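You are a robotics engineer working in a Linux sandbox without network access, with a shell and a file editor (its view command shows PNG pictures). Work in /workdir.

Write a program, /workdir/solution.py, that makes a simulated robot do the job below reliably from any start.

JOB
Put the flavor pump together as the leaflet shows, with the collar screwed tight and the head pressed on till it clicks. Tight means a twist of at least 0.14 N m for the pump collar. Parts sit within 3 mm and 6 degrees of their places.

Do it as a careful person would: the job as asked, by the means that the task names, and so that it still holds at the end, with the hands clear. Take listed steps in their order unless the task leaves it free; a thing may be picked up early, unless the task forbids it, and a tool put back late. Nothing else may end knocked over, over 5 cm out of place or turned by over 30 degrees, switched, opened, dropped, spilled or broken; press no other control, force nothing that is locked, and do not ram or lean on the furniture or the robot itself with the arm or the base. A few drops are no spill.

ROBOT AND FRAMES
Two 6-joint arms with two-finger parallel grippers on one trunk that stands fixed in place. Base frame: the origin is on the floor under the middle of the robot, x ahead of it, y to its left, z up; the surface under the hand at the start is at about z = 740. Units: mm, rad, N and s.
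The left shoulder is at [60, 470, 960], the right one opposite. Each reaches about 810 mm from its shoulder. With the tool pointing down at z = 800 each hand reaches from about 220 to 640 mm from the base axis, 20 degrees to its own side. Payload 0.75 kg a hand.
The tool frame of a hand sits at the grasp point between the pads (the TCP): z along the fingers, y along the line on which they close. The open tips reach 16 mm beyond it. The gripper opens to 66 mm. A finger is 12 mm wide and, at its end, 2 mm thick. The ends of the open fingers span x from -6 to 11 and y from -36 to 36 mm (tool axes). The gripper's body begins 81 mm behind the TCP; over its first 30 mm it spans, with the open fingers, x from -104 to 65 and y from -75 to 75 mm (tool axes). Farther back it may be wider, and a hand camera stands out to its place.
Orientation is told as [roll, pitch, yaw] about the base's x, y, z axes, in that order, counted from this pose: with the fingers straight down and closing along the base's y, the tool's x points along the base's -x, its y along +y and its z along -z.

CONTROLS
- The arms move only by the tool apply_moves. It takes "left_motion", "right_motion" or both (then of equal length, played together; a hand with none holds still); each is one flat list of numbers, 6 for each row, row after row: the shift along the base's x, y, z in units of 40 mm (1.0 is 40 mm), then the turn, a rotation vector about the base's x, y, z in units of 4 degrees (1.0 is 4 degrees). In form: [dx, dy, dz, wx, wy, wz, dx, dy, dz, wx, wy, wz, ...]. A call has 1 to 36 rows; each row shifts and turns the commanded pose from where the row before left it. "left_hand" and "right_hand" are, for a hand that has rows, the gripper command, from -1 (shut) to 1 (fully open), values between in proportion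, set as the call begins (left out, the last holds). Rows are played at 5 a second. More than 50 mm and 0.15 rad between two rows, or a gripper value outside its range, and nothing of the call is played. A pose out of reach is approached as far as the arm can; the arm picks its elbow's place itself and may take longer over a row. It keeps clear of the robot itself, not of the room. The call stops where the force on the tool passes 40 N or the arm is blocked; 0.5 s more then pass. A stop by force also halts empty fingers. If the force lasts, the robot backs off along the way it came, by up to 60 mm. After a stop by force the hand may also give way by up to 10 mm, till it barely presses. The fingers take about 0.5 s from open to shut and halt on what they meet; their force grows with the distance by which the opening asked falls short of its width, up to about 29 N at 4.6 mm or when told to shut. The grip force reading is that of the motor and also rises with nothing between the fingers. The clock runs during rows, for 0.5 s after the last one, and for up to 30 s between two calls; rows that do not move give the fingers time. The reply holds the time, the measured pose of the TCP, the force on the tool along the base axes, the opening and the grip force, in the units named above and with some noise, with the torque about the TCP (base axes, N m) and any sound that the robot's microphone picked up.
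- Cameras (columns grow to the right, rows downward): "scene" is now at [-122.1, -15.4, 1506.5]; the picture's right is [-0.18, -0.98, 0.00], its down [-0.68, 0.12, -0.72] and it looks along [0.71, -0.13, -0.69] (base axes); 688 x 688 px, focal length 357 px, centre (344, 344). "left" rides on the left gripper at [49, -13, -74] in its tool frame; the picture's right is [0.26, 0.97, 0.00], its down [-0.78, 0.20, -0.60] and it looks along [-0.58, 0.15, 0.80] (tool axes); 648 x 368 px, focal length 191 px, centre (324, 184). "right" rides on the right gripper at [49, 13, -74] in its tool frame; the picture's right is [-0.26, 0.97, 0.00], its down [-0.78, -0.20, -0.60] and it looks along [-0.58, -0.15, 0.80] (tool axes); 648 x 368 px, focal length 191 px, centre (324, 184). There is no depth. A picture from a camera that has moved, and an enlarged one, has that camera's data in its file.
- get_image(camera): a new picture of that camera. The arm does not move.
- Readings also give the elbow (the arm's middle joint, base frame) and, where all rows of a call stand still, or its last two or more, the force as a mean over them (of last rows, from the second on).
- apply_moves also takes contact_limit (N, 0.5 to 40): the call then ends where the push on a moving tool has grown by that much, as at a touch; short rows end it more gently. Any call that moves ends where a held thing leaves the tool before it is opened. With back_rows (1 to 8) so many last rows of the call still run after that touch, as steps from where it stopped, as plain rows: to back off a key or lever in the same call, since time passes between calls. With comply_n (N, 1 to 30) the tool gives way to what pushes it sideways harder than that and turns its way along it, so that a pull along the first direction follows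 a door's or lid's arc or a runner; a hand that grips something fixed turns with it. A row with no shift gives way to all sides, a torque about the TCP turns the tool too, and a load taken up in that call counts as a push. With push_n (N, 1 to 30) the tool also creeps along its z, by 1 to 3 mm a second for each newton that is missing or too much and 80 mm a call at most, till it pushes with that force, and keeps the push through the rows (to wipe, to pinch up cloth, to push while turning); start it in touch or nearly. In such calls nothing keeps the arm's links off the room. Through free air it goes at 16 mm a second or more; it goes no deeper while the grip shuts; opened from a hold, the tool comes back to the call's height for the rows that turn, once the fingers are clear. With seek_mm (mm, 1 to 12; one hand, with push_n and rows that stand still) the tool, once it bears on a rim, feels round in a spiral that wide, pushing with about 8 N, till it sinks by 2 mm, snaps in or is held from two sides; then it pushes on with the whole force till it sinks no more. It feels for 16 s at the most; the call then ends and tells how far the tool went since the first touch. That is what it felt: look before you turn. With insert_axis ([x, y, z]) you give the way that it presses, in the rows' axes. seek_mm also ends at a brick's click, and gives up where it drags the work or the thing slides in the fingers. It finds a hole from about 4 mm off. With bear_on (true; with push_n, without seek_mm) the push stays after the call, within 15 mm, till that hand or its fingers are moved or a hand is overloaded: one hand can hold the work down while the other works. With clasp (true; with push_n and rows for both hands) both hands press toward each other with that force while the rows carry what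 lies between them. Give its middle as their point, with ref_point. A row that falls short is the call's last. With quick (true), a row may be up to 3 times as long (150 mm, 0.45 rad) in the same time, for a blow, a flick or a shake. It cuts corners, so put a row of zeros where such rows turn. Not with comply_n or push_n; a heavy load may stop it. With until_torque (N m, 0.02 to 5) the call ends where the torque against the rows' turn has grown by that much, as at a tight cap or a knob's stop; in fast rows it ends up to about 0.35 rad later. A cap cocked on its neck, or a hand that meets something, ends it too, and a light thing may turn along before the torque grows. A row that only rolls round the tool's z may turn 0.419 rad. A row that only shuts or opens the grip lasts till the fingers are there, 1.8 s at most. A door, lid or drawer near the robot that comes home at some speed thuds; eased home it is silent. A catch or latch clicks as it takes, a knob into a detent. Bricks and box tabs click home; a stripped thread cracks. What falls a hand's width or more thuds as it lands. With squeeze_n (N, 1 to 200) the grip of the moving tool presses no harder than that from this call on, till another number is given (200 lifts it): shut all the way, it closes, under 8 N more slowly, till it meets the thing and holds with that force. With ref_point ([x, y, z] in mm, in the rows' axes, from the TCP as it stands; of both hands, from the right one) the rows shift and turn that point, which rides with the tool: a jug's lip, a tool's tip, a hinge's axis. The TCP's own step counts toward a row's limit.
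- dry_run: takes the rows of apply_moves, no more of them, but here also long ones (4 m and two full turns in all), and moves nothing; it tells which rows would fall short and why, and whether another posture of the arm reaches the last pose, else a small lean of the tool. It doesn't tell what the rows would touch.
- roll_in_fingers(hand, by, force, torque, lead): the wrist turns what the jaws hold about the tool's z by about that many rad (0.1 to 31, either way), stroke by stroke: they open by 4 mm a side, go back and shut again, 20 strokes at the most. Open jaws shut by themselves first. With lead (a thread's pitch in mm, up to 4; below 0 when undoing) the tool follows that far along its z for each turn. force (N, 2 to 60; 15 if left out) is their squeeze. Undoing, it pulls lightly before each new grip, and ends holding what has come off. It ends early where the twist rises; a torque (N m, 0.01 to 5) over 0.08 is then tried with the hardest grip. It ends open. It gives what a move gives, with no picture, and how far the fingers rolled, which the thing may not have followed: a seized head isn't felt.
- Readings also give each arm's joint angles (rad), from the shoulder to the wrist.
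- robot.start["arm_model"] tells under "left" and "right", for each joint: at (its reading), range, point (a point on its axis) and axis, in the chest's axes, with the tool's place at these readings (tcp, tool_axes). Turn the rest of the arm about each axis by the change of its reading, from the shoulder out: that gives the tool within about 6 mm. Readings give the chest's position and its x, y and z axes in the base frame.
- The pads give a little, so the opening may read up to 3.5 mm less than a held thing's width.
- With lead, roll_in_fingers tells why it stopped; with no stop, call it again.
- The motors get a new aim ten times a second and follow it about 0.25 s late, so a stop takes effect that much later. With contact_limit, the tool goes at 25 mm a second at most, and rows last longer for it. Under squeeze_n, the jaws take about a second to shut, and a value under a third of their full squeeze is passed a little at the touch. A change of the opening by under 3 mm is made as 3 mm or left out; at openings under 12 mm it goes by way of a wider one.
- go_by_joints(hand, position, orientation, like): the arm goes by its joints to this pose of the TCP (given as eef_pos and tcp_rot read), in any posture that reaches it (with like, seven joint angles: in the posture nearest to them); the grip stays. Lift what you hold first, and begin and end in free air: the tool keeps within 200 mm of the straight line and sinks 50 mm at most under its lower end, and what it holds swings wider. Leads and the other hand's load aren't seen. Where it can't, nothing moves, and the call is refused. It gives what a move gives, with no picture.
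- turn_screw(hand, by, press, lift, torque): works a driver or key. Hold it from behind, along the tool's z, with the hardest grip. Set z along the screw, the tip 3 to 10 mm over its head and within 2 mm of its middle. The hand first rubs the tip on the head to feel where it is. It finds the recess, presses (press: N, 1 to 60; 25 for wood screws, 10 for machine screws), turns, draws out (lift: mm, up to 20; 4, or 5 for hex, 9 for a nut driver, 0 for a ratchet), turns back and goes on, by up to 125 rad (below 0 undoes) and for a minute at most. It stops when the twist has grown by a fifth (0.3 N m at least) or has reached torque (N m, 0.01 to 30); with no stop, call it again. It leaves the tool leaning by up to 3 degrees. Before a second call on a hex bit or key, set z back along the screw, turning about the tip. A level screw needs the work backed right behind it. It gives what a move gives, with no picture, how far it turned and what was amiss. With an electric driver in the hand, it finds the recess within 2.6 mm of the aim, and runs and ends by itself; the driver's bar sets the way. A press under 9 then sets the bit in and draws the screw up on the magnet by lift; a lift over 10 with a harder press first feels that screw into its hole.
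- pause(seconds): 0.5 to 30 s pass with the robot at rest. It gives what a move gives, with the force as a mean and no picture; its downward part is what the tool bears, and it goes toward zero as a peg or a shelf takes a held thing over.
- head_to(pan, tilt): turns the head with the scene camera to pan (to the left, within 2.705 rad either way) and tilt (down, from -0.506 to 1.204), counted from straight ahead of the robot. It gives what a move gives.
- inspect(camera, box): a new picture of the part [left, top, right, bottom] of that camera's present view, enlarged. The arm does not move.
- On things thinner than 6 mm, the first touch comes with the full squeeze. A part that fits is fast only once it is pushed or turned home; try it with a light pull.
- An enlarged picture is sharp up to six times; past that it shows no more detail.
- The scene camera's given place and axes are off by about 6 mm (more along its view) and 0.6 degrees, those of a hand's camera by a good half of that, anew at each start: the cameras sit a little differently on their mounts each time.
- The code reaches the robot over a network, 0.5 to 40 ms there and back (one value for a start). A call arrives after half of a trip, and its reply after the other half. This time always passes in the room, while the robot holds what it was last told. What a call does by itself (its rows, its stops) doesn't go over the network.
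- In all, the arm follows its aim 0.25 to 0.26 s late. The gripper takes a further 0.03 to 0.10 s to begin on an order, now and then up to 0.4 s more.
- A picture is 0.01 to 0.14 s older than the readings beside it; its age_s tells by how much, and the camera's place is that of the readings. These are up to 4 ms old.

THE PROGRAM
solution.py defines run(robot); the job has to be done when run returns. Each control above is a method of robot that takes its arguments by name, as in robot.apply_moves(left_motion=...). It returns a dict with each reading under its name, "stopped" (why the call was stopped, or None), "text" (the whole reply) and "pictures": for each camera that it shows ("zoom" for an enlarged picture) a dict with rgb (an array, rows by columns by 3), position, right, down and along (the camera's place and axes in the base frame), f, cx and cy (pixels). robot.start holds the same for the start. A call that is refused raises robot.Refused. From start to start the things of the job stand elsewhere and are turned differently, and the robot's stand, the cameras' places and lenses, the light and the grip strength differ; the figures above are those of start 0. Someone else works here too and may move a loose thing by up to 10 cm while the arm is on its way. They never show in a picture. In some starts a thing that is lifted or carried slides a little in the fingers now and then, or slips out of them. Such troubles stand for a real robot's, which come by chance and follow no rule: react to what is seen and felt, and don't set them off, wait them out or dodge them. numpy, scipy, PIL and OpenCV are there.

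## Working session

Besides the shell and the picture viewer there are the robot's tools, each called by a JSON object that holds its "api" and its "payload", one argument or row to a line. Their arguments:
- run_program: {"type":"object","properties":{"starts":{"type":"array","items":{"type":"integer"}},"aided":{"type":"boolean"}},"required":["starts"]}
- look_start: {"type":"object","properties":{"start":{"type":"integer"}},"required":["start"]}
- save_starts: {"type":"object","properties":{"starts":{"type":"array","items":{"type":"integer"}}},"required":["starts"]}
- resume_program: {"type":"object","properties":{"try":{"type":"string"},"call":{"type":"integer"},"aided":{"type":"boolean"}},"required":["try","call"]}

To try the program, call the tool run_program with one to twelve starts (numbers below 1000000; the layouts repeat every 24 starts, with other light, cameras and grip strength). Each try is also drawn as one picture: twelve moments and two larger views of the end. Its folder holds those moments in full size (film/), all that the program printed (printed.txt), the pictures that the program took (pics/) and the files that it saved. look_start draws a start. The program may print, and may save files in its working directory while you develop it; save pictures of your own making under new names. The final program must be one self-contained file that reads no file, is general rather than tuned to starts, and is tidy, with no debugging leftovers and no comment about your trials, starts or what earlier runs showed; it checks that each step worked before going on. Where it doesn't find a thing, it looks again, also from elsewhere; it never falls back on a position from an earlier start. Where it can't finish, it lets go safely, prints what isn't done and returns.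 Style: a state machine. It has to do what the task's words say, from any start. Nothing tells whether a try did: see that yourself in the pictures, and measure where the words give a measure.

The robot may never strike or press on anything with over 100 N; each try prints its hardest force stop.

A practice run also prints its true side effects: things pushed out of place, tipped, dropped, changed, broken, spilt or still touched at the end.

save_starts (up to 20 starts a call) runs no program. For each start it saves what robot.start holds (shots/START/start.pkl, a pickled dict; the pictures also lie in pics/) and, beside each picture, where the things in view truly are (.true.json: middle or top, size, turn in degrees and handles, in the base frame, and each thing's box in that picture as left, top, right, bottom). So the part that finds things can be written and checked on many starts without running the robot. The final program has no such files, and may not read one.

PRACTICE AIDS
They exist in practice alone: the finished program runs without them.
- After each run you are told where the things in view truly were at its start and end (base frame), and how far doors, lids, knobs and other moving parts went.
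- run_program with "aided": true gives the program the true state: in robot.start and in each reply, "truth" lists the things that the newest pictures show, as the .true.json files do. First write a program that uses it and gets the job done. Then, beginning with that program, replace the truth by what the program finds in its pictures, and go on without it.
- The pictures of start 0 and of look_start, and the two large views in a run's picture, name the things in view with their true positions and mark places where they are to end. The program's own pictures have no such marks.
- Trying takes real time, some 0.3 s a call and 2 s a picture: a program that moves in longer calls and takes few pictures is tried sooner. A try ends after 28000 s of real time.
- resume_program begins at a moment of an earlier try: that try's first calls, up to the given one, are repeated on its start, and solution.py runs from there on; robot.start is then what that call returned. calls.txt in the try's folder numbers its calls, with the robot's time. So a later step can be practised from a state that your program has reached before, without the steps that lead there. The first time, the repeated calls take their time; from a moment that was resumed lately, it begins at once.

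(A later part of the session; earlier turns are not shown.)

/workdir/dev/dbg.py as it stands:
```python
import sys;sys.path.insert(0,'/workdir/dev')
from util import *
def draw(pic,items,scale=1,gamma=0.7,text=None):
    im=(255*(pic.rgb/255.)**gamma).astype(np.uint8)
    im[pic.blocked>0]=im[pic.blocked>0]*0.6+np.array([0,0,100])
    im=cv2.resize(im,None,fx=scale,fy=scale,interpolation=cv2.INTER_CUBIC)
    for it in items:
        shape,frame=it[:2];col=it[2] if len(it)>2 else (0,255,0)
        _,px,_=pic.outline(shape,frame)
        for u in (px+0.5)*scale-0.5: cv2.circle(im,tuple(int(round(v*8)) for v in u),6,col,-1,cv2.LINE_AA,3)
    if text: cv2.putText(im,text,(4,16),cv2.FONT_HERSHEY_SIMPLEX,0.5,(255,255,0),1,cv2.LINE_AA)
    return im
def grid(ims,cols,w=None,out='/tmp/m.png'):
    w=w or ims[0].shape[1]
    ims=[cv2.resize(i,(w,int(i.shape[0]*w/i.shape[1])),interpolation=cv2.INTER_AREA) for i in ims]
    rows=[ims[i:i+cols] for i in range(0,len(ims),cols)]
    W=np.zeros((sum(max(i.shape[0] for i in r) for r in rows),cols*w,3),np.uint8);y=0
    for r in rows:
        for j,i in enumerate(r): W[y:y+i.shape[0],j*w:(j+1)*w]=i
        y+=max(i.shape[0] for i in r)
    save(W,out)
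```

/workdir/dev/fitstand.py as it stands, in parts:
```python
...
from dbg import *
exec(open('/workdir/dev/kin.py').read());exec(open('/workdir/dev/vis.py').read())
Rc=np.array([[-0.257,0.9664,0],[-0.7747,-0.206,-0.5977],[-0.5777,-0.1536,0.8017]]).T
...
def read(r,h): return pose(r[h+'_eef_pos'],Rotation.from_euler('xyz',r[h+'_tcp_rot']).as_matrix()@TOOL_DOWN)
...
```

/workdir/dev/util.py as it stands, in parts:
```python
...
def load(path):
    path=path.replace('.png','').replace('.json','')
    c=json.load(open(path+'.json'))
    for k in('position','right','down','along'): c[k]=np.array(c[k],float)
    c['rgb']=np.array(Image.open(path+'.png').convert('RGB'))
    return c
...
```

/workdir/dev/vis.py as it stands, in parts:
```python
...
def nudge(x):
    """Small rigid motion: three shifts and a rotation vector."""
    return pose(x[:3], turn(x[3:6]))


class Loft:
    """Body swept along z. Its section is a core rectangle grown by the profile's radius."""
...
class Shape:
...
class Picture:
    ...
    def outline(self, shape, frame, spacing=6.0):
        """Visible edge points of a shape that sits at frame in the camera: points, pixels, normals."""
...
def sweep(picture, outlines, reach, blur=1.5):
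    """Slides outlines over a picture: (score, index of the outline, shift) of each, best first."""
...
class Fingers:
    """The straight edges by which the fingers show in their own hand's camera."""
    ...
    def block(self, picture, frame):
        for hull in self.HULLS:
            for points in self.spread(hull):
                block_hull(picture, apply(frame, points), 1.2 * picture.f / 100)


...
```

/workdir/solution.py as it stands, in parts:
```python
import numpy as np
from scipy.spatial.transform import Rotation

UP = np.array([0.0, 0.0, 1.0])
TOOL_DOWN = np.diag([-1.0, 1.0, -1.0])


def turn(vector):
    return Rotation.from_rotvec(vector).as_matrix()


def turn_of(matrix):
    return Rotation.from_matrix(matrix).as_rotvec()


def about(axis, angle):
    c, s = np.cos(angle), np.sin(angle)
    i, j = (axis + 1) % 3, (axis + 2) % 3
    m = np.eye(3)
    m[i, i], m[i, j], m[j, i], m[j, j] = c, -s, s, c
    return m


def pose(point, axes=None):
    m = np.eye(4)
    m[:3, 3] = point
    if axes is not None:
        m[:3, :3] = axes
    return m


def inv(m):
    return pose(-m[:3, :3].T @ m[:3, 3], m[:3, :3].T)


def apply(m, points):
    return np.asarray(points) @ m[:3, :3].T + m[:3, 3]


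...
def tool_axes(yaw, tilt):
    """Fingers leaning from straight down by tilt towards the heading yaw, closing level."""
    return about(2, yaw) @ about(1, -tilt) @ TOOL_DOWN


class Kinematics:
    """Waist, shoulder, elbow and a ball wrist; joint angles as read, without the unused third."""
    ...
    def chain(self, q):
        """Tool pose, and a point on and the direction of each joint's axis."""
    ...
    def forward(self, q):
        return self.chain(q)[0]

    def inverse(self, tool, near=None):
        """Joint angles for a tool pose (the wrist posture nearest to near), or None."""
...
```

View /tmp/m.png

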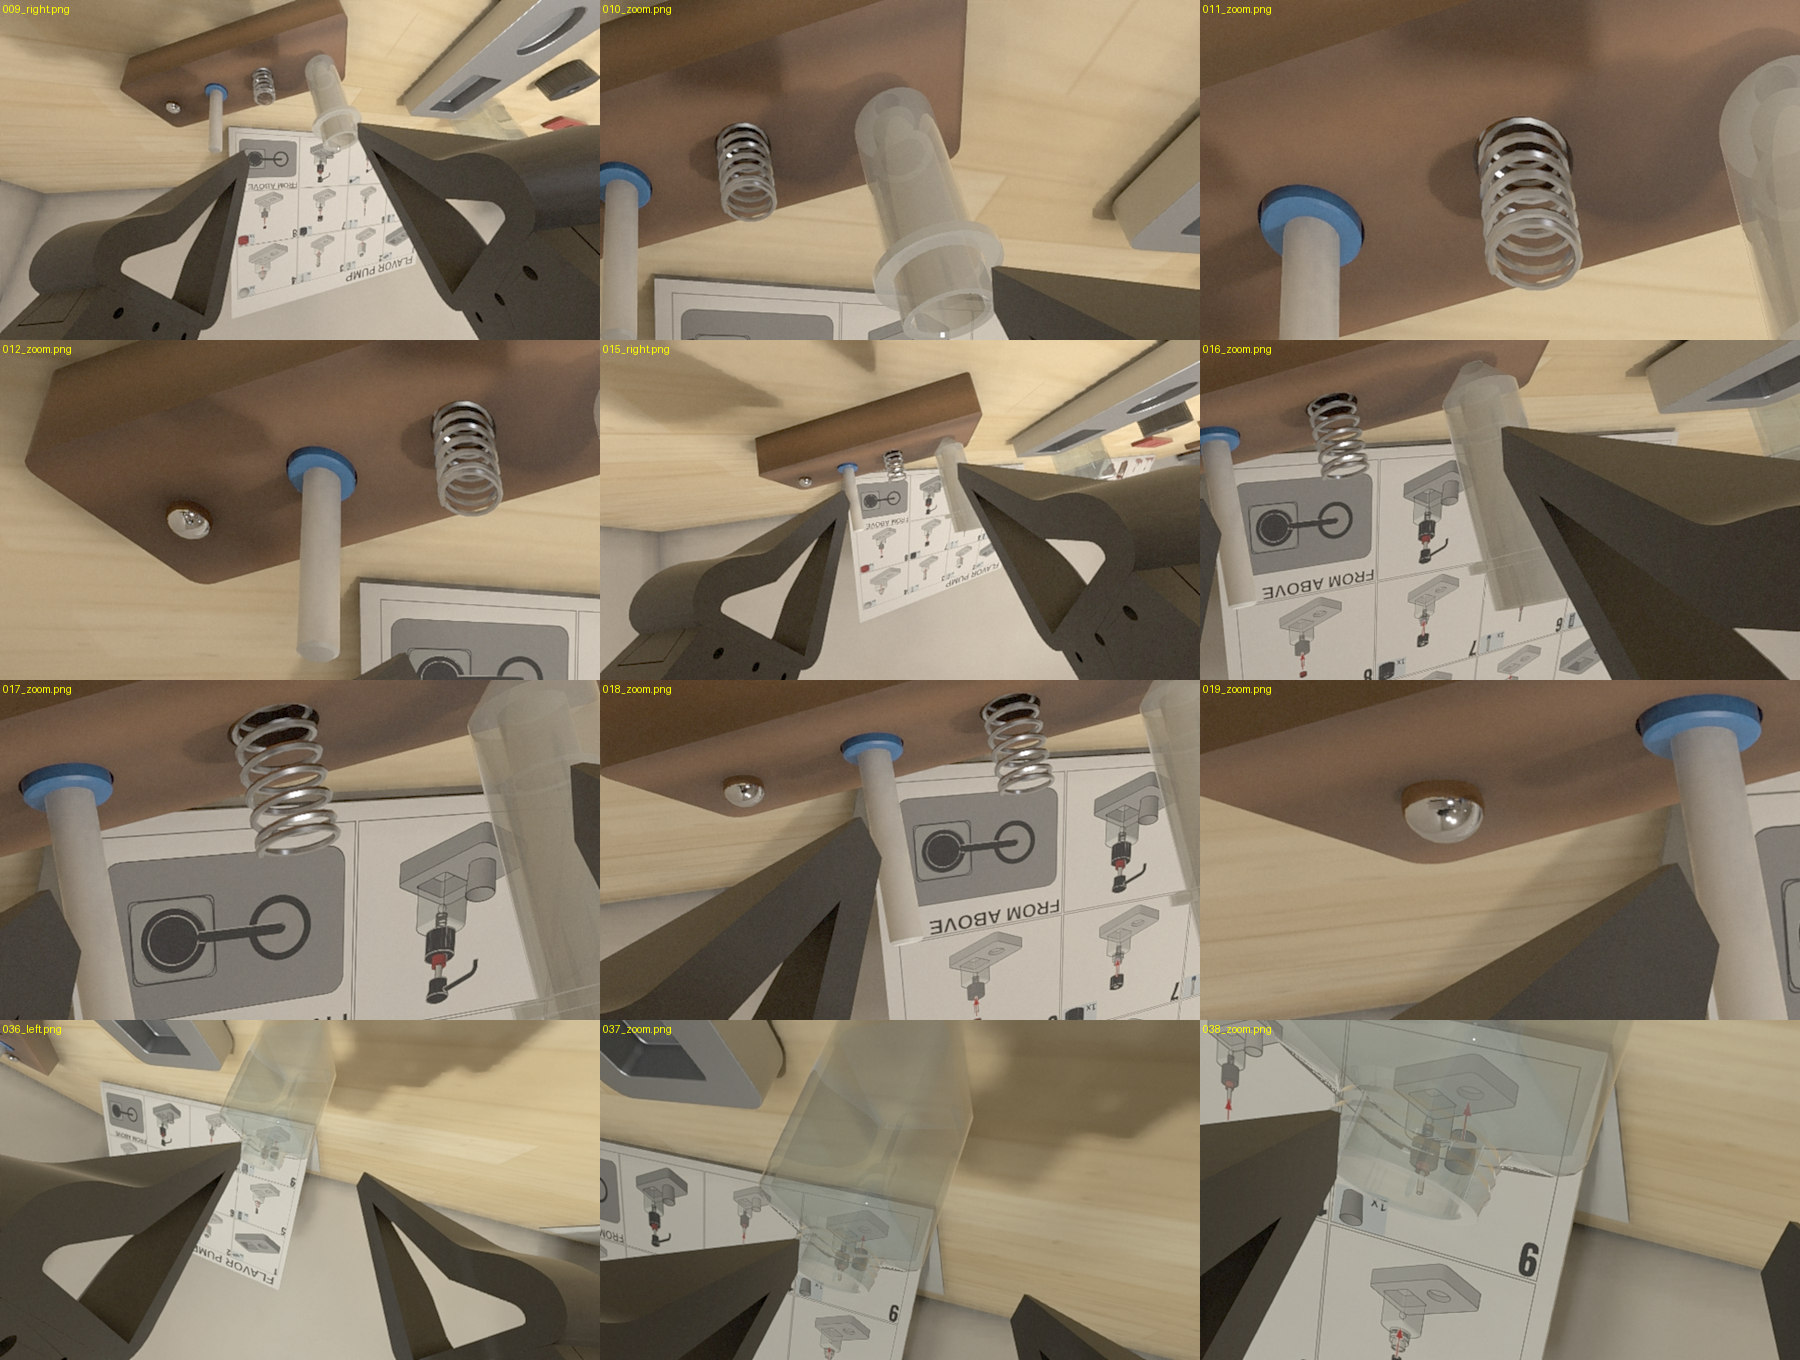

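View /tmp/m2.png

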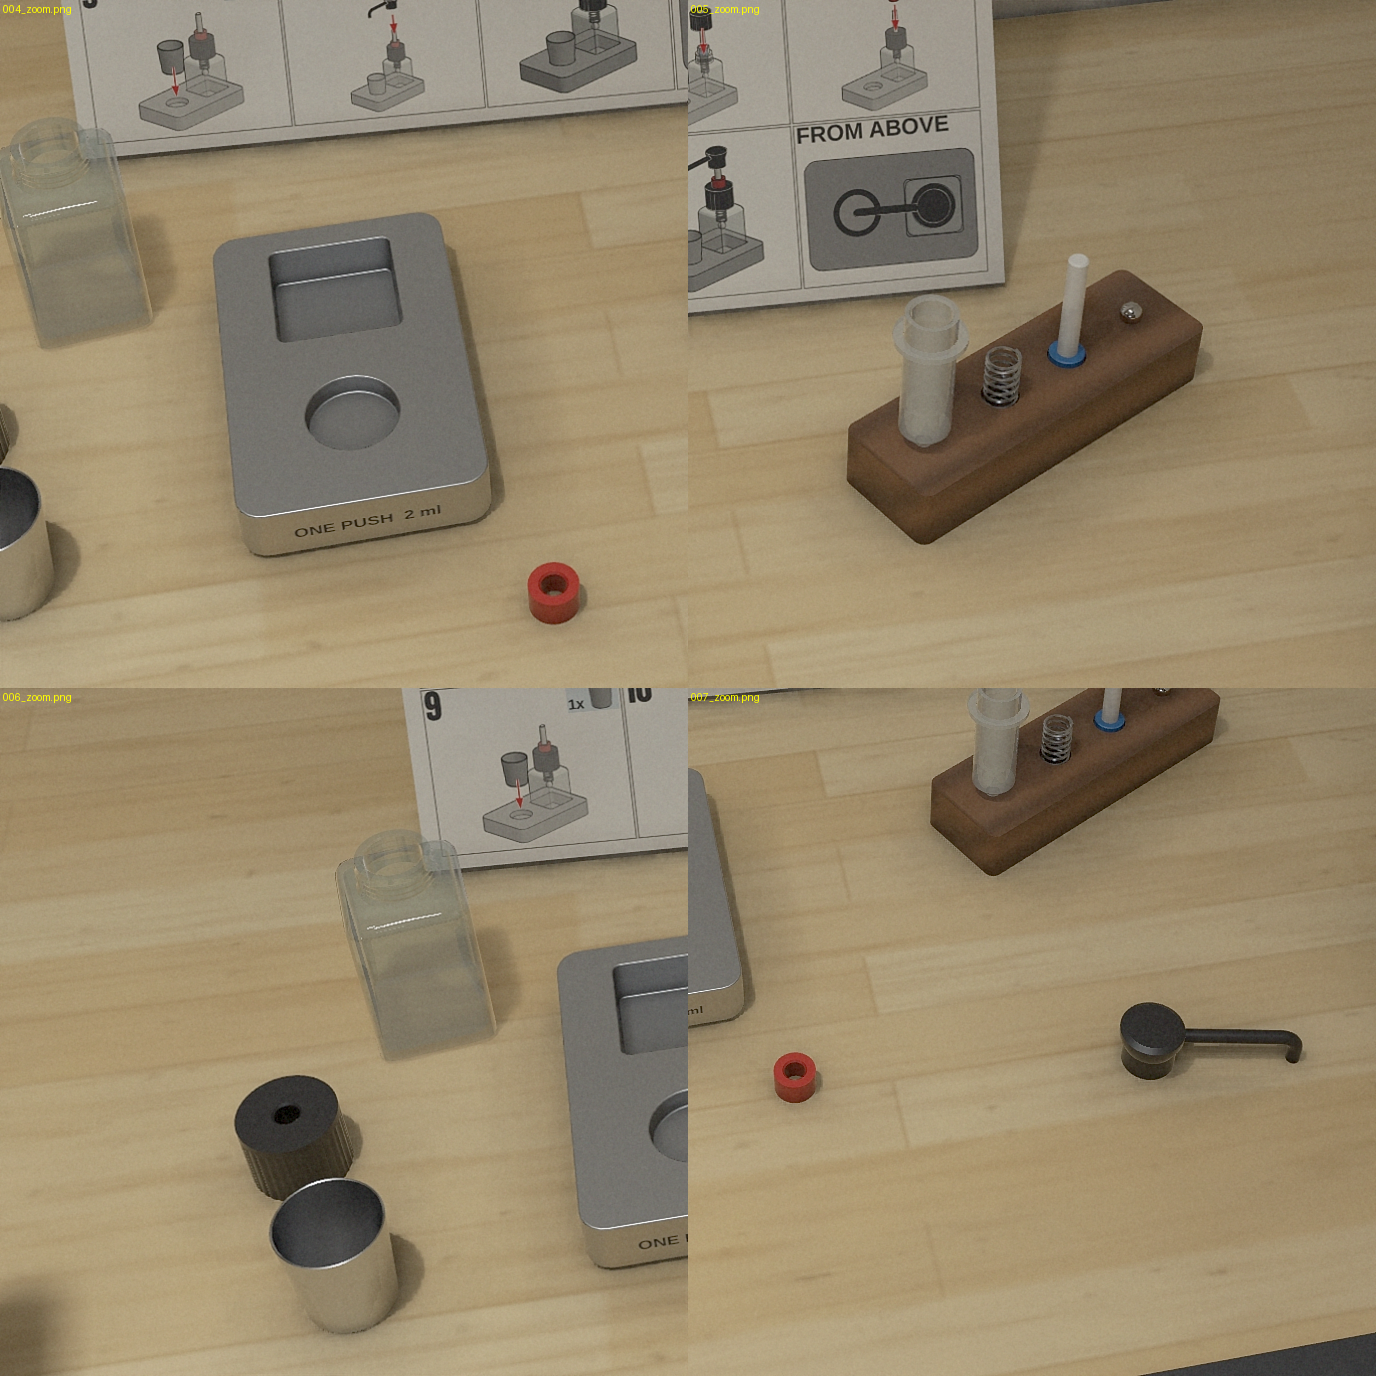

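```bash
cd /workdir; python3 - <<'E'
import sys;sys.path.insert(0,'dev')
from fitstand import *
log=pickle.load(open('runs/006_start0/log.pkl','rb'))
for e in log:
    if e['tag']=='stand' and e['cam']=='right':
        T=read(e['reply'],'right');print(T[:3,3].round(0),'yaw %.0f tilt %.0f'%(np.degrees(np.arctan2(T[1,2],T[0,2])),np.degrees(np.arccos(-T[2,2]))),np.delete(e['reply']['right_joint angles'],2))
    elif e['tag']!='stand': print(e['tag'],e['cam'],e['pic']['f'])
s=pickle.load(open('shots/0/start.pkl','rb'));print([k for k in s]);print(np.array(s['arm_model']['right']['range']));print({k:v for k,v in s['pictures']['right'].items() if k!='rgb'})
for i in range(14):
    s=pickle.load(open(f'shots/{i}/start.pkl','rb'));print(i,s['left_eef_pos'],s['right_eef_pos'],s['chest position'],s['head pan, tilt'],np.round(s['pictures']['scene']['position']),round(s['pictures']['scene']['f']),round(s['pictures']['right']['f']))
E
cat runs/009_start0/calls.txt | head -5; ls runs/009_start0
```

```text
start left 190.7
start right 190.7
scene stand scene 2148.3
scene block scene 2150.2
[457. -44. 900.] yaw 29 tilt 35 [ 0.89  0.53  1.48 -0.38  0.6   0.64]
[528. -77. 918.] yaw 88 tilt 32 [ 0.55  0.76  0.97  0.52  1.13 -1.1 ]
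[418. -31. 906.] yaw 13 tilt 43 [ 1.06  0.52  1.53 -0.85  0.74  1.35]
[ 448. -130.  919.] yaw 58 tilt 34 [ 0.64  0.31  1.76  0.39  0.55 -0.61]
[474. -99. 925.] yaw 59 tilt 38 [ 0.65  0.4   1.62  0.46  0.55 -0.68]
[518. -62. 917.] yaw 79 tilt 23 [ 0.64  0.79  0.88  0.28  1.19 -0.73]
[377. -39. 922.] yaw 12 tilt 36 [ 1.11  0.44  1.56 -0.67  0.85  1.25]
[483. -20. 889.] yaw 16 tilt 35 [ 0.93  0.7   1.21 -0.52  0.79  0.92]
[ 498. -156.  938.] yaw 79 tilt 38 [ 0.43  0.43  1.52  0.7   0.89 -1.27]
[ 499. -112.  894.] yaw 74 tilt 43 [ 0.52  0.52  1.58  0.9   0.65 -1.38]
[ 419. -207.  941.] yaw 63 tilt 41 [ 0.46  0.07  2.07  0.84  0.55 -1.24]
[459. -15. 908.] yaw 9 tilt 28 [ 0.96  0.72  1.06 -0.41  1.04  0.95]
[501. -52. 943.] yaw 61 tilt 19 [ 0.72  0.74  0.86  0.12  1.23 -0.32]
[458. -36. 918.] yaw 22 tilt 33 [ 0.92  0.56  1.34 -0.41  0.78  0.74]
[503. -22. 929.] yaw 34 tilt 19 [ 0.81  0.87  0.66 -0.07  1.29  0.24]
[ 457. -102.  927.] yaw 54 tilt 37 [ 0.69  0.35  1.69  0.31  0.5  -0.46]
['stopped', 'text', 'clock', 'left_eef_pos', 'left_tcp_rot', 'left_wrist_force', 'left_torque', 'left_finger_gap', 'left_grasp_force', 'left_joint angles', 'left_elbow', 'right_eef_pos', 'right_tcp_rot', 'right_wrist_force', 'right_torque', 'right_finger_gap', 'right_grasp_force', 'right_joint angles', 'right_elbow', 'chest position', 'chest axes', 'head pan, tilt', 'pictures', 'arm_model']
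[[-3.05  3.05]
 [-1.82  1.22]
 [ 0.    0.  ]
 [ 0.03  3.11]
 [-3.05  3.05]
 [-1.83  2.2 ]
 [-3.05  3.05]]
{'position': array([ 300.8, -217.2, 1156.4]), 'right': array([ 0.25,  0.97, -0.01]), 'down': array([ 0.78, -0.2 ,  0.59]), 'along': array([ 0.57, -0.16, -0.81]), 'f': 190.7, 'cx': 324.0, 'cy': 184.0, 'age_s': 0.045}
0 [396.3, 128.7, 959.0] [348.2, -230.3, 1082.0] [0.2, -0.1, 959.9] [-0.18, 0.768] [-122.  -15. 1506.] 357 191
1 [337.1, 103.5, 999.0] [350.7, -226.1, 1040.4] [0.0, 0.2, 960.1] [-0.183, 0.932] [-131.  -14. 1493.] 347 191
2 [340.8, 90.4, 1029.8] [306.4, -175.2, 1061.1] [-0.1, -0.0, 960.1] [-0.291, 0.878] [-130.  -23. 1497.] 333 191
3 [347.1, 56.8, 978.6] [412.6, -276.6, 1006.2] [-0.1, 0.1, 960.1] [-0.047, 0.777] [-121.   -4. 1506.] 259 191
4 [277.6, 78.1, 1062.9] [378.8, -285.3, 992.9] [-0.1, -0.1, 959.9] [-0.169, 0.654] [-117.  -15. 1517.] 275 191
5 [334.9, 111.6, 995.1] [389.0, -278.3, 1003.5] [0.1, 0.2, 959.9] [-0.12, 1.023] [-136.   -8. 1486.] 266 191
6 [341.7, 87.5, 1039.7] [377.9, -262.2, 1070.5] [-0.2, -0.1, 960.1] [-0.141, 0.759] [-121.  -12. 1507.] 346 191
7 [283.9, 50.6, 1042.4] [373.2, -251.2, 1055.3] [-0.1, -0.1, 960.1] [-0.295, 0.716] [-122.  -26. 1511.] 312 191
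8 [340.6, 89.8, 1025.1] [366.3, -199.7, 1037.3] [-0.0, -0.0, 960.0] [-0.024, 0.799] [-122.   -2. 1504.] 320 191
9 [348.6, 47.0, 958.0] [399.3, -304.5, 997.5] [-0.0, 0.1, 960.2] [-0.312, 0.967] [-136.  -23. 1490.] 341 191
10 [343.5, 78.8, 1041.3] [260.4, -125.4, 1080.3] [-0.0, -0.1, 960.0] [-0.105, 0.738] [-120.   -9. 1509.] 301 191
11 [335.8, 109.0, 1046.3] [312.8, -164.1, 1057.2] [0.1, -0.2, 960.0] [-0.232, 0.766] [-123.  -20. 1507.] 312 191
12 [341.0, 88.5, 1007.4] [441.0, -362.1, 993.5] [0.0, -0.0, 960.0] [-0.134, 0.815] [-124.  -11. 1502.] 294 191
13 [347.5, 59.5, 1019.6] [375.9, -299.7, 1033.0] [0.2, 0.1, 959.8] [-0.103, 0.723] [-119.   -9. 1510.] 317 191
1 3.7 s apply_moves
2 7.5 s apply_moves
3 7.5 s get_image
4 8.6 s apply_moves
5 8.6 s get_image
calls.txt
film
film.png
log.pkl
pics
printed.txt
rec.pkl
solution.py
```

```bash
cd /workdir; cat runs/005_start0/pics/009_right.json; echo; cat runs/005_start0/pics/010_zoom.json; echo; cat runs/005_start0/pics/000_scene.json; echo; cat runs/005_start0/pics/004_zoom.json; echo; cat runs/005_start0/pics/005_zoom.json; python3 - <<'E'
import pickle
s=pickle.load(open('/workdir/shots/0/start.pkl','rb'));print(s['arm_model']['right']);print(s['text'][:1500])
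E
```

```text
{"position": [475.5, -278.2, 915.9], "right": [-0.2759, 0.9489, 0.1536], "down": [0.3698, -0.0427, 0.9281], "along": [0.8872, 0.3129, -0.3391], "f": 190.7, "cx": 324.0, "cy": 184.0, "age_s": 0.035}
{"position": [475.5, -278.2, 915.9], "right": [-0.2759, 0.9489, 0.1536], "down": [0.3697, -0.0427, 0.9282], "along": [0.8872, 0.3129, -0.339], "f": 501.3, "cx": 260.9, "cy": 423.2, "age_s": 0.022}
{"position": [-122.1, -15.4, 1506.5], "right": [-0.1782, -0.984, 0.0], "down": [-0.6829, 0.1237, -0.7199], "along": [0.7084, -0.1283, -0.694], "f": 356.9, "cx": 344.0, "cy": 344.0, "age_s": 0.027}
{"position": [-122.1, -15.4, 1506.5], "right": [-0.1786, -0.9839, 0.0], "down": [-0.6829, 0.124, -0.7199], "along": [0.7084, -0.1286, -0.694], "f": 2154.0, "cx": 639.7, "cy": 150.9, "age_s": 0.047}
{"position": [-122.1, -15.4, 1506.5], "right": [-0.1786, -0.9839, 0.0], "down": [-0.6829, 0.124, -0.7199], "along": [0.7084, -0.1286, -0.694], "f": 2154.0, "cx": 78.5, "cy": 350.0, "age_s": 0.044}{'at': [0.69324, 0.06458, 0.0, 1.41878, -0.0007, 1.67237, 0.68888], 'range': [[-3.05433, 3.05433], [-1.81514, 1.22173], [0.0, 0.0], [0.03491, 3.10669], [-3.05433, 3.05433], [-1.8326, 2.19911], [-3.05433, 3.05433]], 'point': [[60.0, -470.0, -48.0], [60.0, -470.0, 0.0], [60.0, -470.0, 0.0], [120.6, -419.7, 295.5], [273.8, -292.3, 313.0], [350.5, -228.7, 321.8], [349.4, -229.7, 217.0]], 'axis': [[0.0, 0.0, 1.0], [-0.6391, 0.7691, 0.0], [0.0, 0.0, 0.0], [-0.6391, 0.7691, 0.0], [0.7662, 0.6366, 0.0874], [-0.639, 0.7692, -0.0007], [-0.0104, -0.0096, -0.9999]], 'slides': [False, False, False, False, False, False, False], 'tcp': [348.4, -230.6, 122.0], 'tool_axes': [[-0.9999, -0.0034, 0.0097], [-0.0035, 0.9999, -0.0095], [-0.0096, -0.0096, -0.9999]]}
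clock: 0.0
left_eef_pos: [396.3, 128.7, 959.0]
left_tcp_rot: [0.009, 0.012, -0.002]
left_wrist_force: [0.1, 0.0, -0.5]
left_torque: [-0.02, 0.0, 0.03]
left_finger_gap: 66.0
left_grasp_force: 0.1
left_joint angles: [0.792, 0.456, 0.0, 1.264, 0.002, 1.438, 0.789]
left_elbow: [189.9, 338.0, 1202.9]
right_eef_pos: [348.2, -230.3, 1082.0]
right_tcp_rot: [-0.009, 0.01, 0.004]
right_wrist_force: [0.9, -0.5, -0.8]
right_torque: [0.0, -0.01, 0.02]
right_finger_gap: 66.0
right_grasp_force: 0.1
right_joint angles: [0.693, 0.065, 0.0, 1.419, 0.0, 1.672, 0.689]
right_elbow: [121.1, -420.1, 1255.9]
chest position: [0.2, -0.1, 959.9]
chest axes: [[1.0, 0.0004, 0.0], [-0.0004, 1.0, 0.0], [0.0, 0.0, 1.0]]
head pan, tilt: [-0.18, 0.768]
```

```bash
cd /workdir/dev; cat > arm.py <<'E'
from itertools import combinations

TOOL_SHIFT = pose([0.9, 0.4, -2.2])
FRICTION = np.array([2.6, 12.0, 8.0, 2.0, 3.5, 4.5]) * 1e-3
JERK = np.array([1.0, 3.0, 2.5, 0.8, 0.8, 1.2]) * 1e-3
JOINT_SETS = [list(c) for n in range(1, 7) for c in combinations(range(6), n)]


def between(a, b):
    """Shift and rotation vector, in base axes, that take pose a to pose b."""
    return np.append(b[:3, 3] - a[:3, 3], turn_of(b[:3, :3] @ a[:3, :3].T))


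def shifted(m, shift):
    return pose(m[:3, 3] + shift, m[:3, :3])


def jacobian(point, points, lines):
    return np.vstack([np.cross(lines, point - points).T, lines.T])


class Link:
    """The robot, with its newest readings."""

    def __init__(self, robot):
        self.robot, self.readings = robot, dict(robot.start)

    def __call__(self, control, **arguments):
        reply = getattr(self.robot, control)(**arguments)
        self.readings.update(reply)
        return reply


class Arm:
    """One arm. Poses are true poses: the readings corrected by the joints' offsets."""

    def __init__(self, link, side):
        self.link, self.side = link, side
        self.kin = Kinematics(link.readings["arm_model"][side], np.round(link.readings["chest position"]))
        self.offsets = np.zeros(6)
        self.lag = np.zeros(6)
        self.aim = self.joints()

    def reading(self, name):
        return self.link.readings[f"{self.side}_{name}"]

    def read_pose(self):
        return pose(self.reading("eef_pos"), Rotation.from_euler("xyz", self.reading("tcp_rot")).as_matrix() @ TOOL_DOWN)

    def joints(self):
        """Joint readings, sharpened by the finer reading of the tool's place."""
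        q = np.delete(self.reading("joint angles"), 2)
        tool, points, lines = self.kin.chain(q)
        weights = np.repeat([1 / 150, 1.0], 3)
        slopes = jacobian(tool[:3, 3], points, lines) * weights[:, None]
        miss = between(tool, self.read_pose()) * weights
        return q + np.linalg.solve(slopes.T @ slopes + 0.02 * np.eye(6), slopes.T @ miss)

    def tool(self, q=None):
        return self.kin.forward((self.joints() if q is None else q) + self.offsets) @ TOOL_SHIFT

    def solve(self, tool, near=None):
        q = self.kin.inverse(tool @ inv(TOOL_SHIFT), None if near is None else near + self.offsets)
        return None if q is None else q - self.offsets

    def play(self, aims, **options):
        """Sends joint aims as rows; False where the robot stopped short."""
        for first in range(0, len(aims), 36):
            batch = list(aims[first:first + 36])
            poses = [self.kin.forward(q) for q in [self.aim] + batch]
            rows = np.array([between(a, b) for a, b in zip(poses, poses[1:])]) / np.repeat([40, np.radians(4)], 3)
            reply = self.link("apply_moves", **{f"{self.side}_motion": rows.ravel().tolist()}, **options)
            if reply["stopped"]:
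                self.aim = self.joints()
                return False
            self.aim = batch[-1]
        return True

    def follow(self, path, speed=1.0, **options):
        """Runs through joint postures in even rows."""
        path = np.array([self.aim] + [q + self.lag for q in path])
        places = np.array([self.kin.forward(q)[:3, 3] for q in path])
        turns = np.abs(np.diff(path, axis=0))
        lengths = np.maximum.reduce([np.linalg.norm(np.diff(places, axis=0), axis=1) / 25,
                                     turns.max(1) / 0.07, turns.sum(1) / 0.14, np.full(len(turns), 1e-6)])
        marks = np.append(0, np.cumsum(lengths)) / speed
        times = np.linspace(0, marks[-1], int(marks[-1]) + 2)[1:]
        return self.play(np.column_stack([np.interp(times, marks, column) for column in path.T]), **options)

    def line(self, start, goal, near):
        """Postures along a straight line, or None where it leaves the reach."""
        way = between(start, goal)
        count = int(max(np.linalg.norm(way[:3]) / 10, np.linalg.norm(way[3:]) / 0.05)) + 1
        path = []
        for t in np.linspace(0, 1, count + 1)[1:]:
            near = self.solve(pose(start[:3, 3] + t * way[:3], turn(t * way[3:]) @ start[:3, :3]), near)
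            if near is None:
                return None
            path.append(near)
        return path

    def slide(self, goal, speed=0.5, **options):
        path = self.line(self.tool(), goal, self.joints())
        return path is not None and self.follow(path, speed, **options)

    def jog(self, step, **options):
        """Turns some joints by step against their friction and learns their lag; the others rest."""
        q, way = self.joints(), np.sign(step)
        aim = q + step + self.lag + way * FRICTION
        done = self.play([aim, aim], **options)
        if done:
            self.lag = np.where(way != 0, self.aim - self.joints() - way * FRICTION, self.lag)
        return done

    def correction(self, goal, point, slack):
        """How far a point of the tool is off, in units of slack, and the fewest joint turns that mend it."""
        q = self.joints()
        tool = self.tool(q)
        miss = between(tool @ pose(point), goal @ pose(point)) / slack
        slopes = jacobian(apply(tool, point), *self.kin.chain(q + self.offsets)[1:]) / slack[:, None]
        best, least = np.zeros(6), np.inf
        for chosen in JOINT_SETS:
            s = slopes[:, chosen]
            step = np.linalg.solve(s.T @ s + np.eye(len(chosen)) / 0.1 ** 2, s.T @ miss)
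            cost = np.sum((s @ step - miss) ** 2) + np.sum((s * JERK[chosen]) ** 2) * 0.1 + 0.02 * len(chosen)
            if cost < least:
                best, least = np.zeros(6), cost
                best[chosen] = step
        return miss, best

    def settle(self, goal, point=(0, 0, 0), level=0.3, height=1.5, angle=0.015, rounds=12):
        """Brings a point of the tool to where it is in the pose goal, in free air."""
        slack = np.array([level, level, height, angle, angle, angle])
        for _ in range(rounds):
            miss, step = self.correction(goal, point, slack)
            TRACE.append((self.side, self.joints(), self.aim.copy(), self.lag.copy(), miss * slack, step))
            if np.abs(miss).max() < 1:
                return True
            if not self.jog(step):
                break
        return False

    def grip(self, gap, **options):
        command = float(np.clip((gap - 33.5) / 32.5, -1, 1))
        self.play([self.aim] * 5, **{f"{self.side}_hand": command}, **options)
        return self.reading("finger_gap")
E
cat > shapes.py <<'E'
TABLE = 740.0

STAND = Shape([Loft([(12, 0), (12, 30)], rims=[1], core=(43, 73), sides=False)],
              [Loft([(4, 8), (4, 30)], rims=[1], core=(25.5, 25.5), at=(0, 42.5, 0), sides=False),
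               Loft([(21.5, 20), (21.5, 30)], rims=[1], at=(0, -34.7, 0), sides=False)])
E
cat > eyes.py <<'E'
def rigid(axes):
    u, _, vt = np.linalg.svd(axes)
    return u @ vt


RIGHT_MOUNT = pose([48.6, 13, -74], rigid(np.array([[-0.257, 0.9664, 0], [-0.7747, -0.206, -0.5977],
                                                    [-0.5777, -0.1536, 0.8017]]).T))
MOUNTS = {"right": RIGHT_MOUNT, "left": np.diag([1, -1, 1, 1]) @ RIGHT_MOUNT @ np.diag([-1, 1, 1, 1])}


def on_table(x, y, yaw):
    return pose([x, y, TABLE], about(2, yaw))


class Camera:
    def __init__(self, link, name):
        self.link, self.name = link, name
        self.whole = Picture(link.readings["pictures"][name])

    def shoot(self, points=None, margin=1.15):
        """A new picture, enlarged round the given points of the room if there are any."""
        size = self.whole.size
        if points is not None:
            pixels = self.whole.pixels(apply(inv(self.place()), points))
            half = np.clip((np.ptp(pixels, axis=0) / size).max() * margin, 1 / 6, 1) * size / 2
            middle = np.clip((pixels.min(0) + pixels.max(0)) / 2, half, size - half)
            box = np.clip(np.round([middle - half, middle + half]), 0, size)
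        if points is None or half[0] > 0.45 * size[0]:
            picture = Picture(self.link("get_image", camera=self.name)["pictures"][self.name])
        else:
            picture = Picture(self.link("inspect", camera=self.name, box=box.ravel().tolist())["pictures"]["zoom"])
        picture.pose = self.place()
        return picture


class SceneCamera(Camera):
    def __init__(self, link):
        super().__init__(link, "scene")
        self.pose = self.whole.pose

    def place(self):
        return self.pose


class HandCamera(Camera):
    def __init__(self, link, arm):
        super().__init__(link, arm.side)
        self.arm, self.mount = arm, MOUNTS[arm.side]

    def place(self):
        return self.arm.tool() @ self.mount

    def shoot(self, points=None, margin=1.15, mask=True):
        picture = super().shoot(points, margin)
        picture.joints = self.arm.joints()
        if mask:
            Fingers(self.arm.reading("finger_gap")).block(picture, inv(self.mount))
        return picture

    def find_mount(self, pictures):
        """Finds how the camera sits on the hand from the open fingers."""
        fingers = Fingers(self.arm.reading("finger_gap"))
        nominal = MOUNTS[self.name]
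        x, _, shares = fit(lambda x: [(p, fingers, inv(nominal @ nudge(x))) for p in pictures],
                           [2, 2, 3.5, 0.005, 0.005, 0.005], widths=(6, 4, 2, 1.2, 0.8))
        self.mount = nominal @ nudge(x)
        for picture in pictures:
            fingers.block(picture, inv(self.mount))
        return np.mean(shares)


def resect(picture, tool, mount, stand):
    """True tool pose from one picture of the stand, its covariance, and how well the outline fits."""
    def frame(x):
        return inv(tool @ nudge(x) @ mount) @ stand

    guesses = [np.array([0, 0, 0, a, b, c]) for a in (-0.05, 0, 0.05) for b in (-0.06, 0, 0.06) for c in (-0.05, 0, 0.05)]
    results = []
    for _, index, shift in sweep(picture, [picture.outline(STAND, frame(x))[1:] for x in guesses], 25)[:3]:
        start = guesses[index].copy()
        start[:3] = -mount[:3, :3] @ np.append(shift, 0) * apply(frame(start), [0, 0, 30])[2] / picture.f
        results.append(fit(lambda x: [(picture, STAND, frame(x))], [15] * 3 + [0.08] * 3, start, (4, 3, 2, 1.2, 0.8, 0.8)))
        if results[-1][2][0] > 0.7:
            break
    x, info, shares = max(results, key=lambda r: r[2][0])
    return tool @ nudge(x), np.linalg.inv(info), shares[0]


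def find_offsets(arms, views, stand):
    """Joint offsets of both arms and the stand's pose, from tool poses seen relative to the stand."""
    spread = np.array([0.025, 0.015, 0.015, 0.06, 0.06, 0.06] * 2 + [15, 15, 0.03])

    def misses(z):
        x = z * spread
        found = [z]
        for arm, joints, seen, covariance in views:
            k = 6 * arms.index(arm)
            tool = arm.kin.forward(joints + x[k:k + 6]) @ TOOL_SHIFT
            error = inv(stand @ pose([x[12], x[13], 0], about(2, x[14])) @ seen) @ tool
            noise = covariance + np.diag([0.8 ** 2] * 3 + [0.004 ** 2] * 3)
            found.append(np.linalg.solve(np.linalg.cholesky(noise), between(np.eye(4), error)))
        return np.concatenate(found)

    result = least_squares(misses, np.zeros(15), loss="soft_l1", f_scale=2.0)
    x = result.x * spread
    for k, arm in enumerate(arms):
        arm.offsets = x[6 * k:6 * k + 6]
    return stand @ pose([x[12], x[13], 0], about(2, x[14])), np.abs(result.fun[15:]).reshape(-1, 6).max(1)
E
cat > build.py <<'E'
import sys,re
parts=sys.argv[1:]
head='import numpy as np\nimport cv2\nfrom itertools import combinations\nfrom scipy.optimize import least_squares\nfrom scipy.spatial.transform import Rotation\n\n'
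out=head
for p in parts:
    s=open('/workdir/dev/'+p+'.py').read()
    s=re.sub(r'^(import numpy as np|import cv2|from itertools import combinations|from scipy.spatial.transform import Rotation)\n','',s,flags=re.M)
    out+=s.strip('\n')+'\n\n\n'
open('/workdir/solution.py','w').write(out.rstrip('\n')+'\n')
E
cat > xlog.py <<'E'
import pickle,time
np.set_printoptions(precision=2,suppress=True,linewidth=160)
LOG=[];TRACE=[]
def dump(**kw):
    pickle.dump(dict(log=LOG,trace=TRACE,**kw),open('log.pkl','wb'))
def keep(tag,pic,**kw):
    LOG.append(dict(tag=tag,rgb=pic.rgb,f=pic.f,centre=pic.centre,pose=pic.pose,blocked=np.packbits(pic.blocked),**kw))
def TP(p,yaw,tilt): return pose(p,tool_axes(np.radians(yaw),np.radians(tilt)))
def truth(link):
    link.T=getattr(link,'T',{})
    link.T.update({t['name']:t for t in link.readings.get('truth',[])});return link.T
def boxpts(c,r,z0,z1): return np.array([[c[0]+a*r,c[1]+b*r,z] for a in(-1,1) for b in(-1,1) for z in(z0,z1)])
def goto(arm,T,settle=True,**kw):
    q=arm.solve(T);assert q is not None,('unreachable',T[:3,3])
    q0=arm.joints()
    arm.follow([q0+(q-q0)*t for t in np.linspace(0,1,9)[1:]])
    if settle: return arm.settle(T,**kw)
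def setup(robot):
    link=Link(robot);arms=[Arm(link,'left'),Arm(link,'right')]
    scene=SceneCamera(link);cams=[HandCamera(link,a) for a in arms]
    return link,arms,scene,cams
def rest(arm):
    s=1 if arm.side=='left' else -1
    goto(arm,TP([370,400*s,1030],-12*s,15),settle=False)
def calibrate(link,arms,cams,stand):
    views=[]
    for arm,cam in zip(arms,cams):
        s=1 if arm.side=='left' else -1
        d=stand[:2,3]-arm.kin.shoulder[:2];h=np.degrees(np.arctan2(d[1],d[0]))
        pics=[]
        for dy,tilt,back,z in[(0,22,60,925),(40,30,70,925),(-35,32,80,925),(5,40,150,935)]:
            a=np.radians(h+dy)
            goto(arm,TP([*(stand[:2,3]-back*np.array([np.cos(a),np.sin(a)])),z],h+dy,tilt),settle=False)
            arm.play([arm.aim]*2)
            pics.append(cam.shoot(mask=False))
        rest(arm)
        t0=time.process_time()
        sh=cam.find_mount(pics);out=[]
        for p in pics:
            tool,cov,share=resect(p,arm.tool(p.joints),cam.mount,stand);out.append(share)
            if share>0.5:
                views.append((arm,p.joints,inv(stand)@tool,cov))
                stand,res=find_offsets(arms,views,stand)
        print(arm.side,'mount %.2f'%sh,np.array(out),'off',np.degrees(arm.offsets),'stand',stand[:2,3],'%.1f'%np.degrees(np.arctan2(stand[1,0],stand[0,0])),res,'cpu %.1f'%(time.process_time()-t0))
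    return stand
E
cat > x10.py <<'E'
def run(robot):
    link,arms,scene,cams=setup(robot);L,R=arms
    for a in arms: rest(a)
    r=link('get_image',camera='scene');print([k for k in r]);T=truth(link)
    t=T['pump stand'];print(t)
    stand=on_table(t['centre'][0]+8,t['centre'][1]-6,np.radians(t['yaw']+1))
    stand=calibrate(link,arms,cams,stand)
    def photo(k,name,c,r,z0,z1,views):
        arm,cam=arms[k],cams[k]
        for yaw,tilt,back,z in views:
            a=np.radians(yaw);n=len(TRACE)
            ok=goto(arm,TP([c[0]-back*np.cos(a),c[1]-back*np.sin(a),z],yaw,tilt))
            print(name,ok,len(TRACE)-n,TRACE[-1][4][:3])
            keep(name,cam.shoot(boxpts(c,r,z0,z1),1.0),c=c,truth=dict(truth(link)))
    C=lambda n:np.array(T[n]['centre'][:2])
    photo(1,'barrel',C('pump barrel'),18,774,856,[(20,30,40,910),(0,40,45,890),(50,40,45,890)])
    photo(1,'plunger',C('pump plunger'),12,774,837,[(30,30,30,890),(0,35,35,880)])
    photo(1,'spring',C('return spring'),12,774,800,[(20,30,30,890)])
    photo(1,'head',C('pump head'),45,740,768,[(20,20,30,850),(20,30,70,810),(70,25,60,820)])
    photo(1,'ring',C('dose ring'),12,740,754,[(50,20,20,830),(50,35,50,810)])
    goto(R,TP([370,-200,950],40,20),settle=False);rest(R)
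    photo(0,'jar',C('square pump jar'),32,740,845,[(-32,30,50,910),(-50,35,50,890),(-10,35,60,890)])
    photo(0,'jarneck',C('square pump jar'),22,815,845,[(-32,30,40,890),(-32,40,40,880)])
    photo(0,'collar',C('pump collar'),24,740,774,[(-31,15,20,850),(-10,30,50,830)])
    photo(0,'cup',C('dosing cup'),25,740,792,[(-38,15,20,860),(-38,35,60,830)])
    dump(stand=stand,mounts=[c.mount for c in cams],offsets=[a.offsets for a in arms])
E
python3 build.py kin vis arm shapes eyes xlog x10; python3 -c "
import sys;sys.path.insert(0,'/workdir');import solution"
```

```text
(no output)
```

{"api": "run_program", "payload": {
  "starts": [0],
  "aided": true
}}

```text
start 0: the program ran to its end; ended at 319 s after 247 calls; force stops 0; side effects: none; picture: runs/010_start0/film.png
truly, at the start (base frame, mm): pump stand middle [537.0, 1.0, 755.0], turned -89.0 degrees; square pump jar middle [621.0, 121.0, 792.0], turned -82.0 degrees; pump barrel middle [565.0, -218.0, 801.0], turned -62.0 degrees; return spring middle [589.0, -262.0, 781.0], turned -62.0 degrees; pump plunger middle [610.0, -302.0, 800.0], turned -62.0 degrees; dose ring middle [406.0, -75.0, 747.0], turned -78.0 degrees; dosing cup middle [458.0, 155.0, 766.0], turned -104.0 degrees; pump collar middle [537.0, 179.0, 757.0], turned -117.0 degrees; pump head middle [383.0, -293.0, 754.0], turned -10.0 degrees; hub cap middle [468.0, 445.0, 748.0], turned -90.0 degrees; drying block middle [598.0, -279.0, 757.0], turned -62.0 degrees; crank grip middle [543.0, 460.0, 760.0], turned -90.0 degrees; wing nut middle [463.0, 515.0, 750.0], turned -20.0 degrees
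truly, at the end (base frame, mm): pump stand middle [537.0, 1.0, 755.0], turned -89.0 degrees; square pump jar middle [621.0, 121.0, 792.0], turned -82.0 degrees; pump barrel middle [565.0, -218.0, 801.0], turned -62.0 degrees; valve ball middle [631.0, -341.0, 776.0], turned -62.0 degrees; return spring middle [589.0, -262.0, 781.0], turned -62.0 degrees; pump plunger middle [610.0, -302.0, 800.0], turned -62.0 degrees; dose ring middle [406.0, -75.0, 747.0], turned -78.0 degrees; dosing cup middle [458.0, 155.0, 766.0], turned -104.0 degrees; pump collar middle [537.0, 179.0, 757.0], turned -117.0 degrees; pump head middle [383.0, -293.0, 754.0], turned -10.0 degrees; hub cap middle [468.0, 445.0, 748.0], turned -90.0 degrees; wing nut middle [463.0, 515.0, 750.0], turned -20.0 degrees; churn bridge middle [628.0, 515.0, 746.0], turned -93.0 degrees; wing nut middle [463.0, 590.0, 750.0], turned -70.0 degrees; drying block middle [598.0, -279.0, 757.0], turned -62.0 degrees
['stopped', 'text', 'taken', 'truth', 'pictures']
{'name': 'pump stand', 'centre': [537.0, 1.0, 755.0], 'size': [110.0, 170.0, 30.0], 'yaw': -89.0, 'tilt': 0, 'foot_top_z': [740.0, 770.0]}
left mount 0.94 [0.83 0.77 0.84 0.82] off [-0.42 -0.39  0.07  5.57 -0.37  4.83] stand [527.4  -13.68] -89.5 [0.24 0.44 0.65 0.43] cpu 0.5
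right mount 0.93 [0.81 0.81 0.8  0.8 ] off [-1.27 -0.18 -0.04  1.44  2.75 -1.57] stand [535.78  -4.25] -89.4 [0.66 0.57 0.7  0.95 0.83 0.82 0.82 1.06] cpu 0.9
barrel True 6 [-0.26 -0.28  0.23]
barrel True 4 [-0.05  0.12 -0.42]
barrel True 7 [0.15 0.28 0.39]
plunger True 9 [-0.17  0.1   0.36]
plunger False 12 [ 3.83 -0.25  3.5 ]
spring False 12 [ 0.78 -1.19  0.22]
head True 5 [-0.16 -0.06  0.66]
head False 12 [-0.09 -0.54 -0.6 ]
head False 12 [-1.29  0.15 -0.08]
ring False 12 [-0.25 -0.45  0.15]
ring False 12 [ 0.72 -0.84  0.63]
jar False 12 [ 0.65 -0.01  0.89]
jar True 5 [0.1  0.02 1.05]
jar False 12 [-1.17 -1.22  0.83]
jarneck False 12 [-1.5   0.86 -2.47]
jarneck True 7 [ 0.29  0.12 -0.62]
collar True 4 [-0.16 -0.17 -0.13]
collar False 12 [-0.28 -0.58  0.56]
cup True 5 [-0.04 -0.07 -0.71]
cup False 12 [-0.47 -0.37 -0.45]
```

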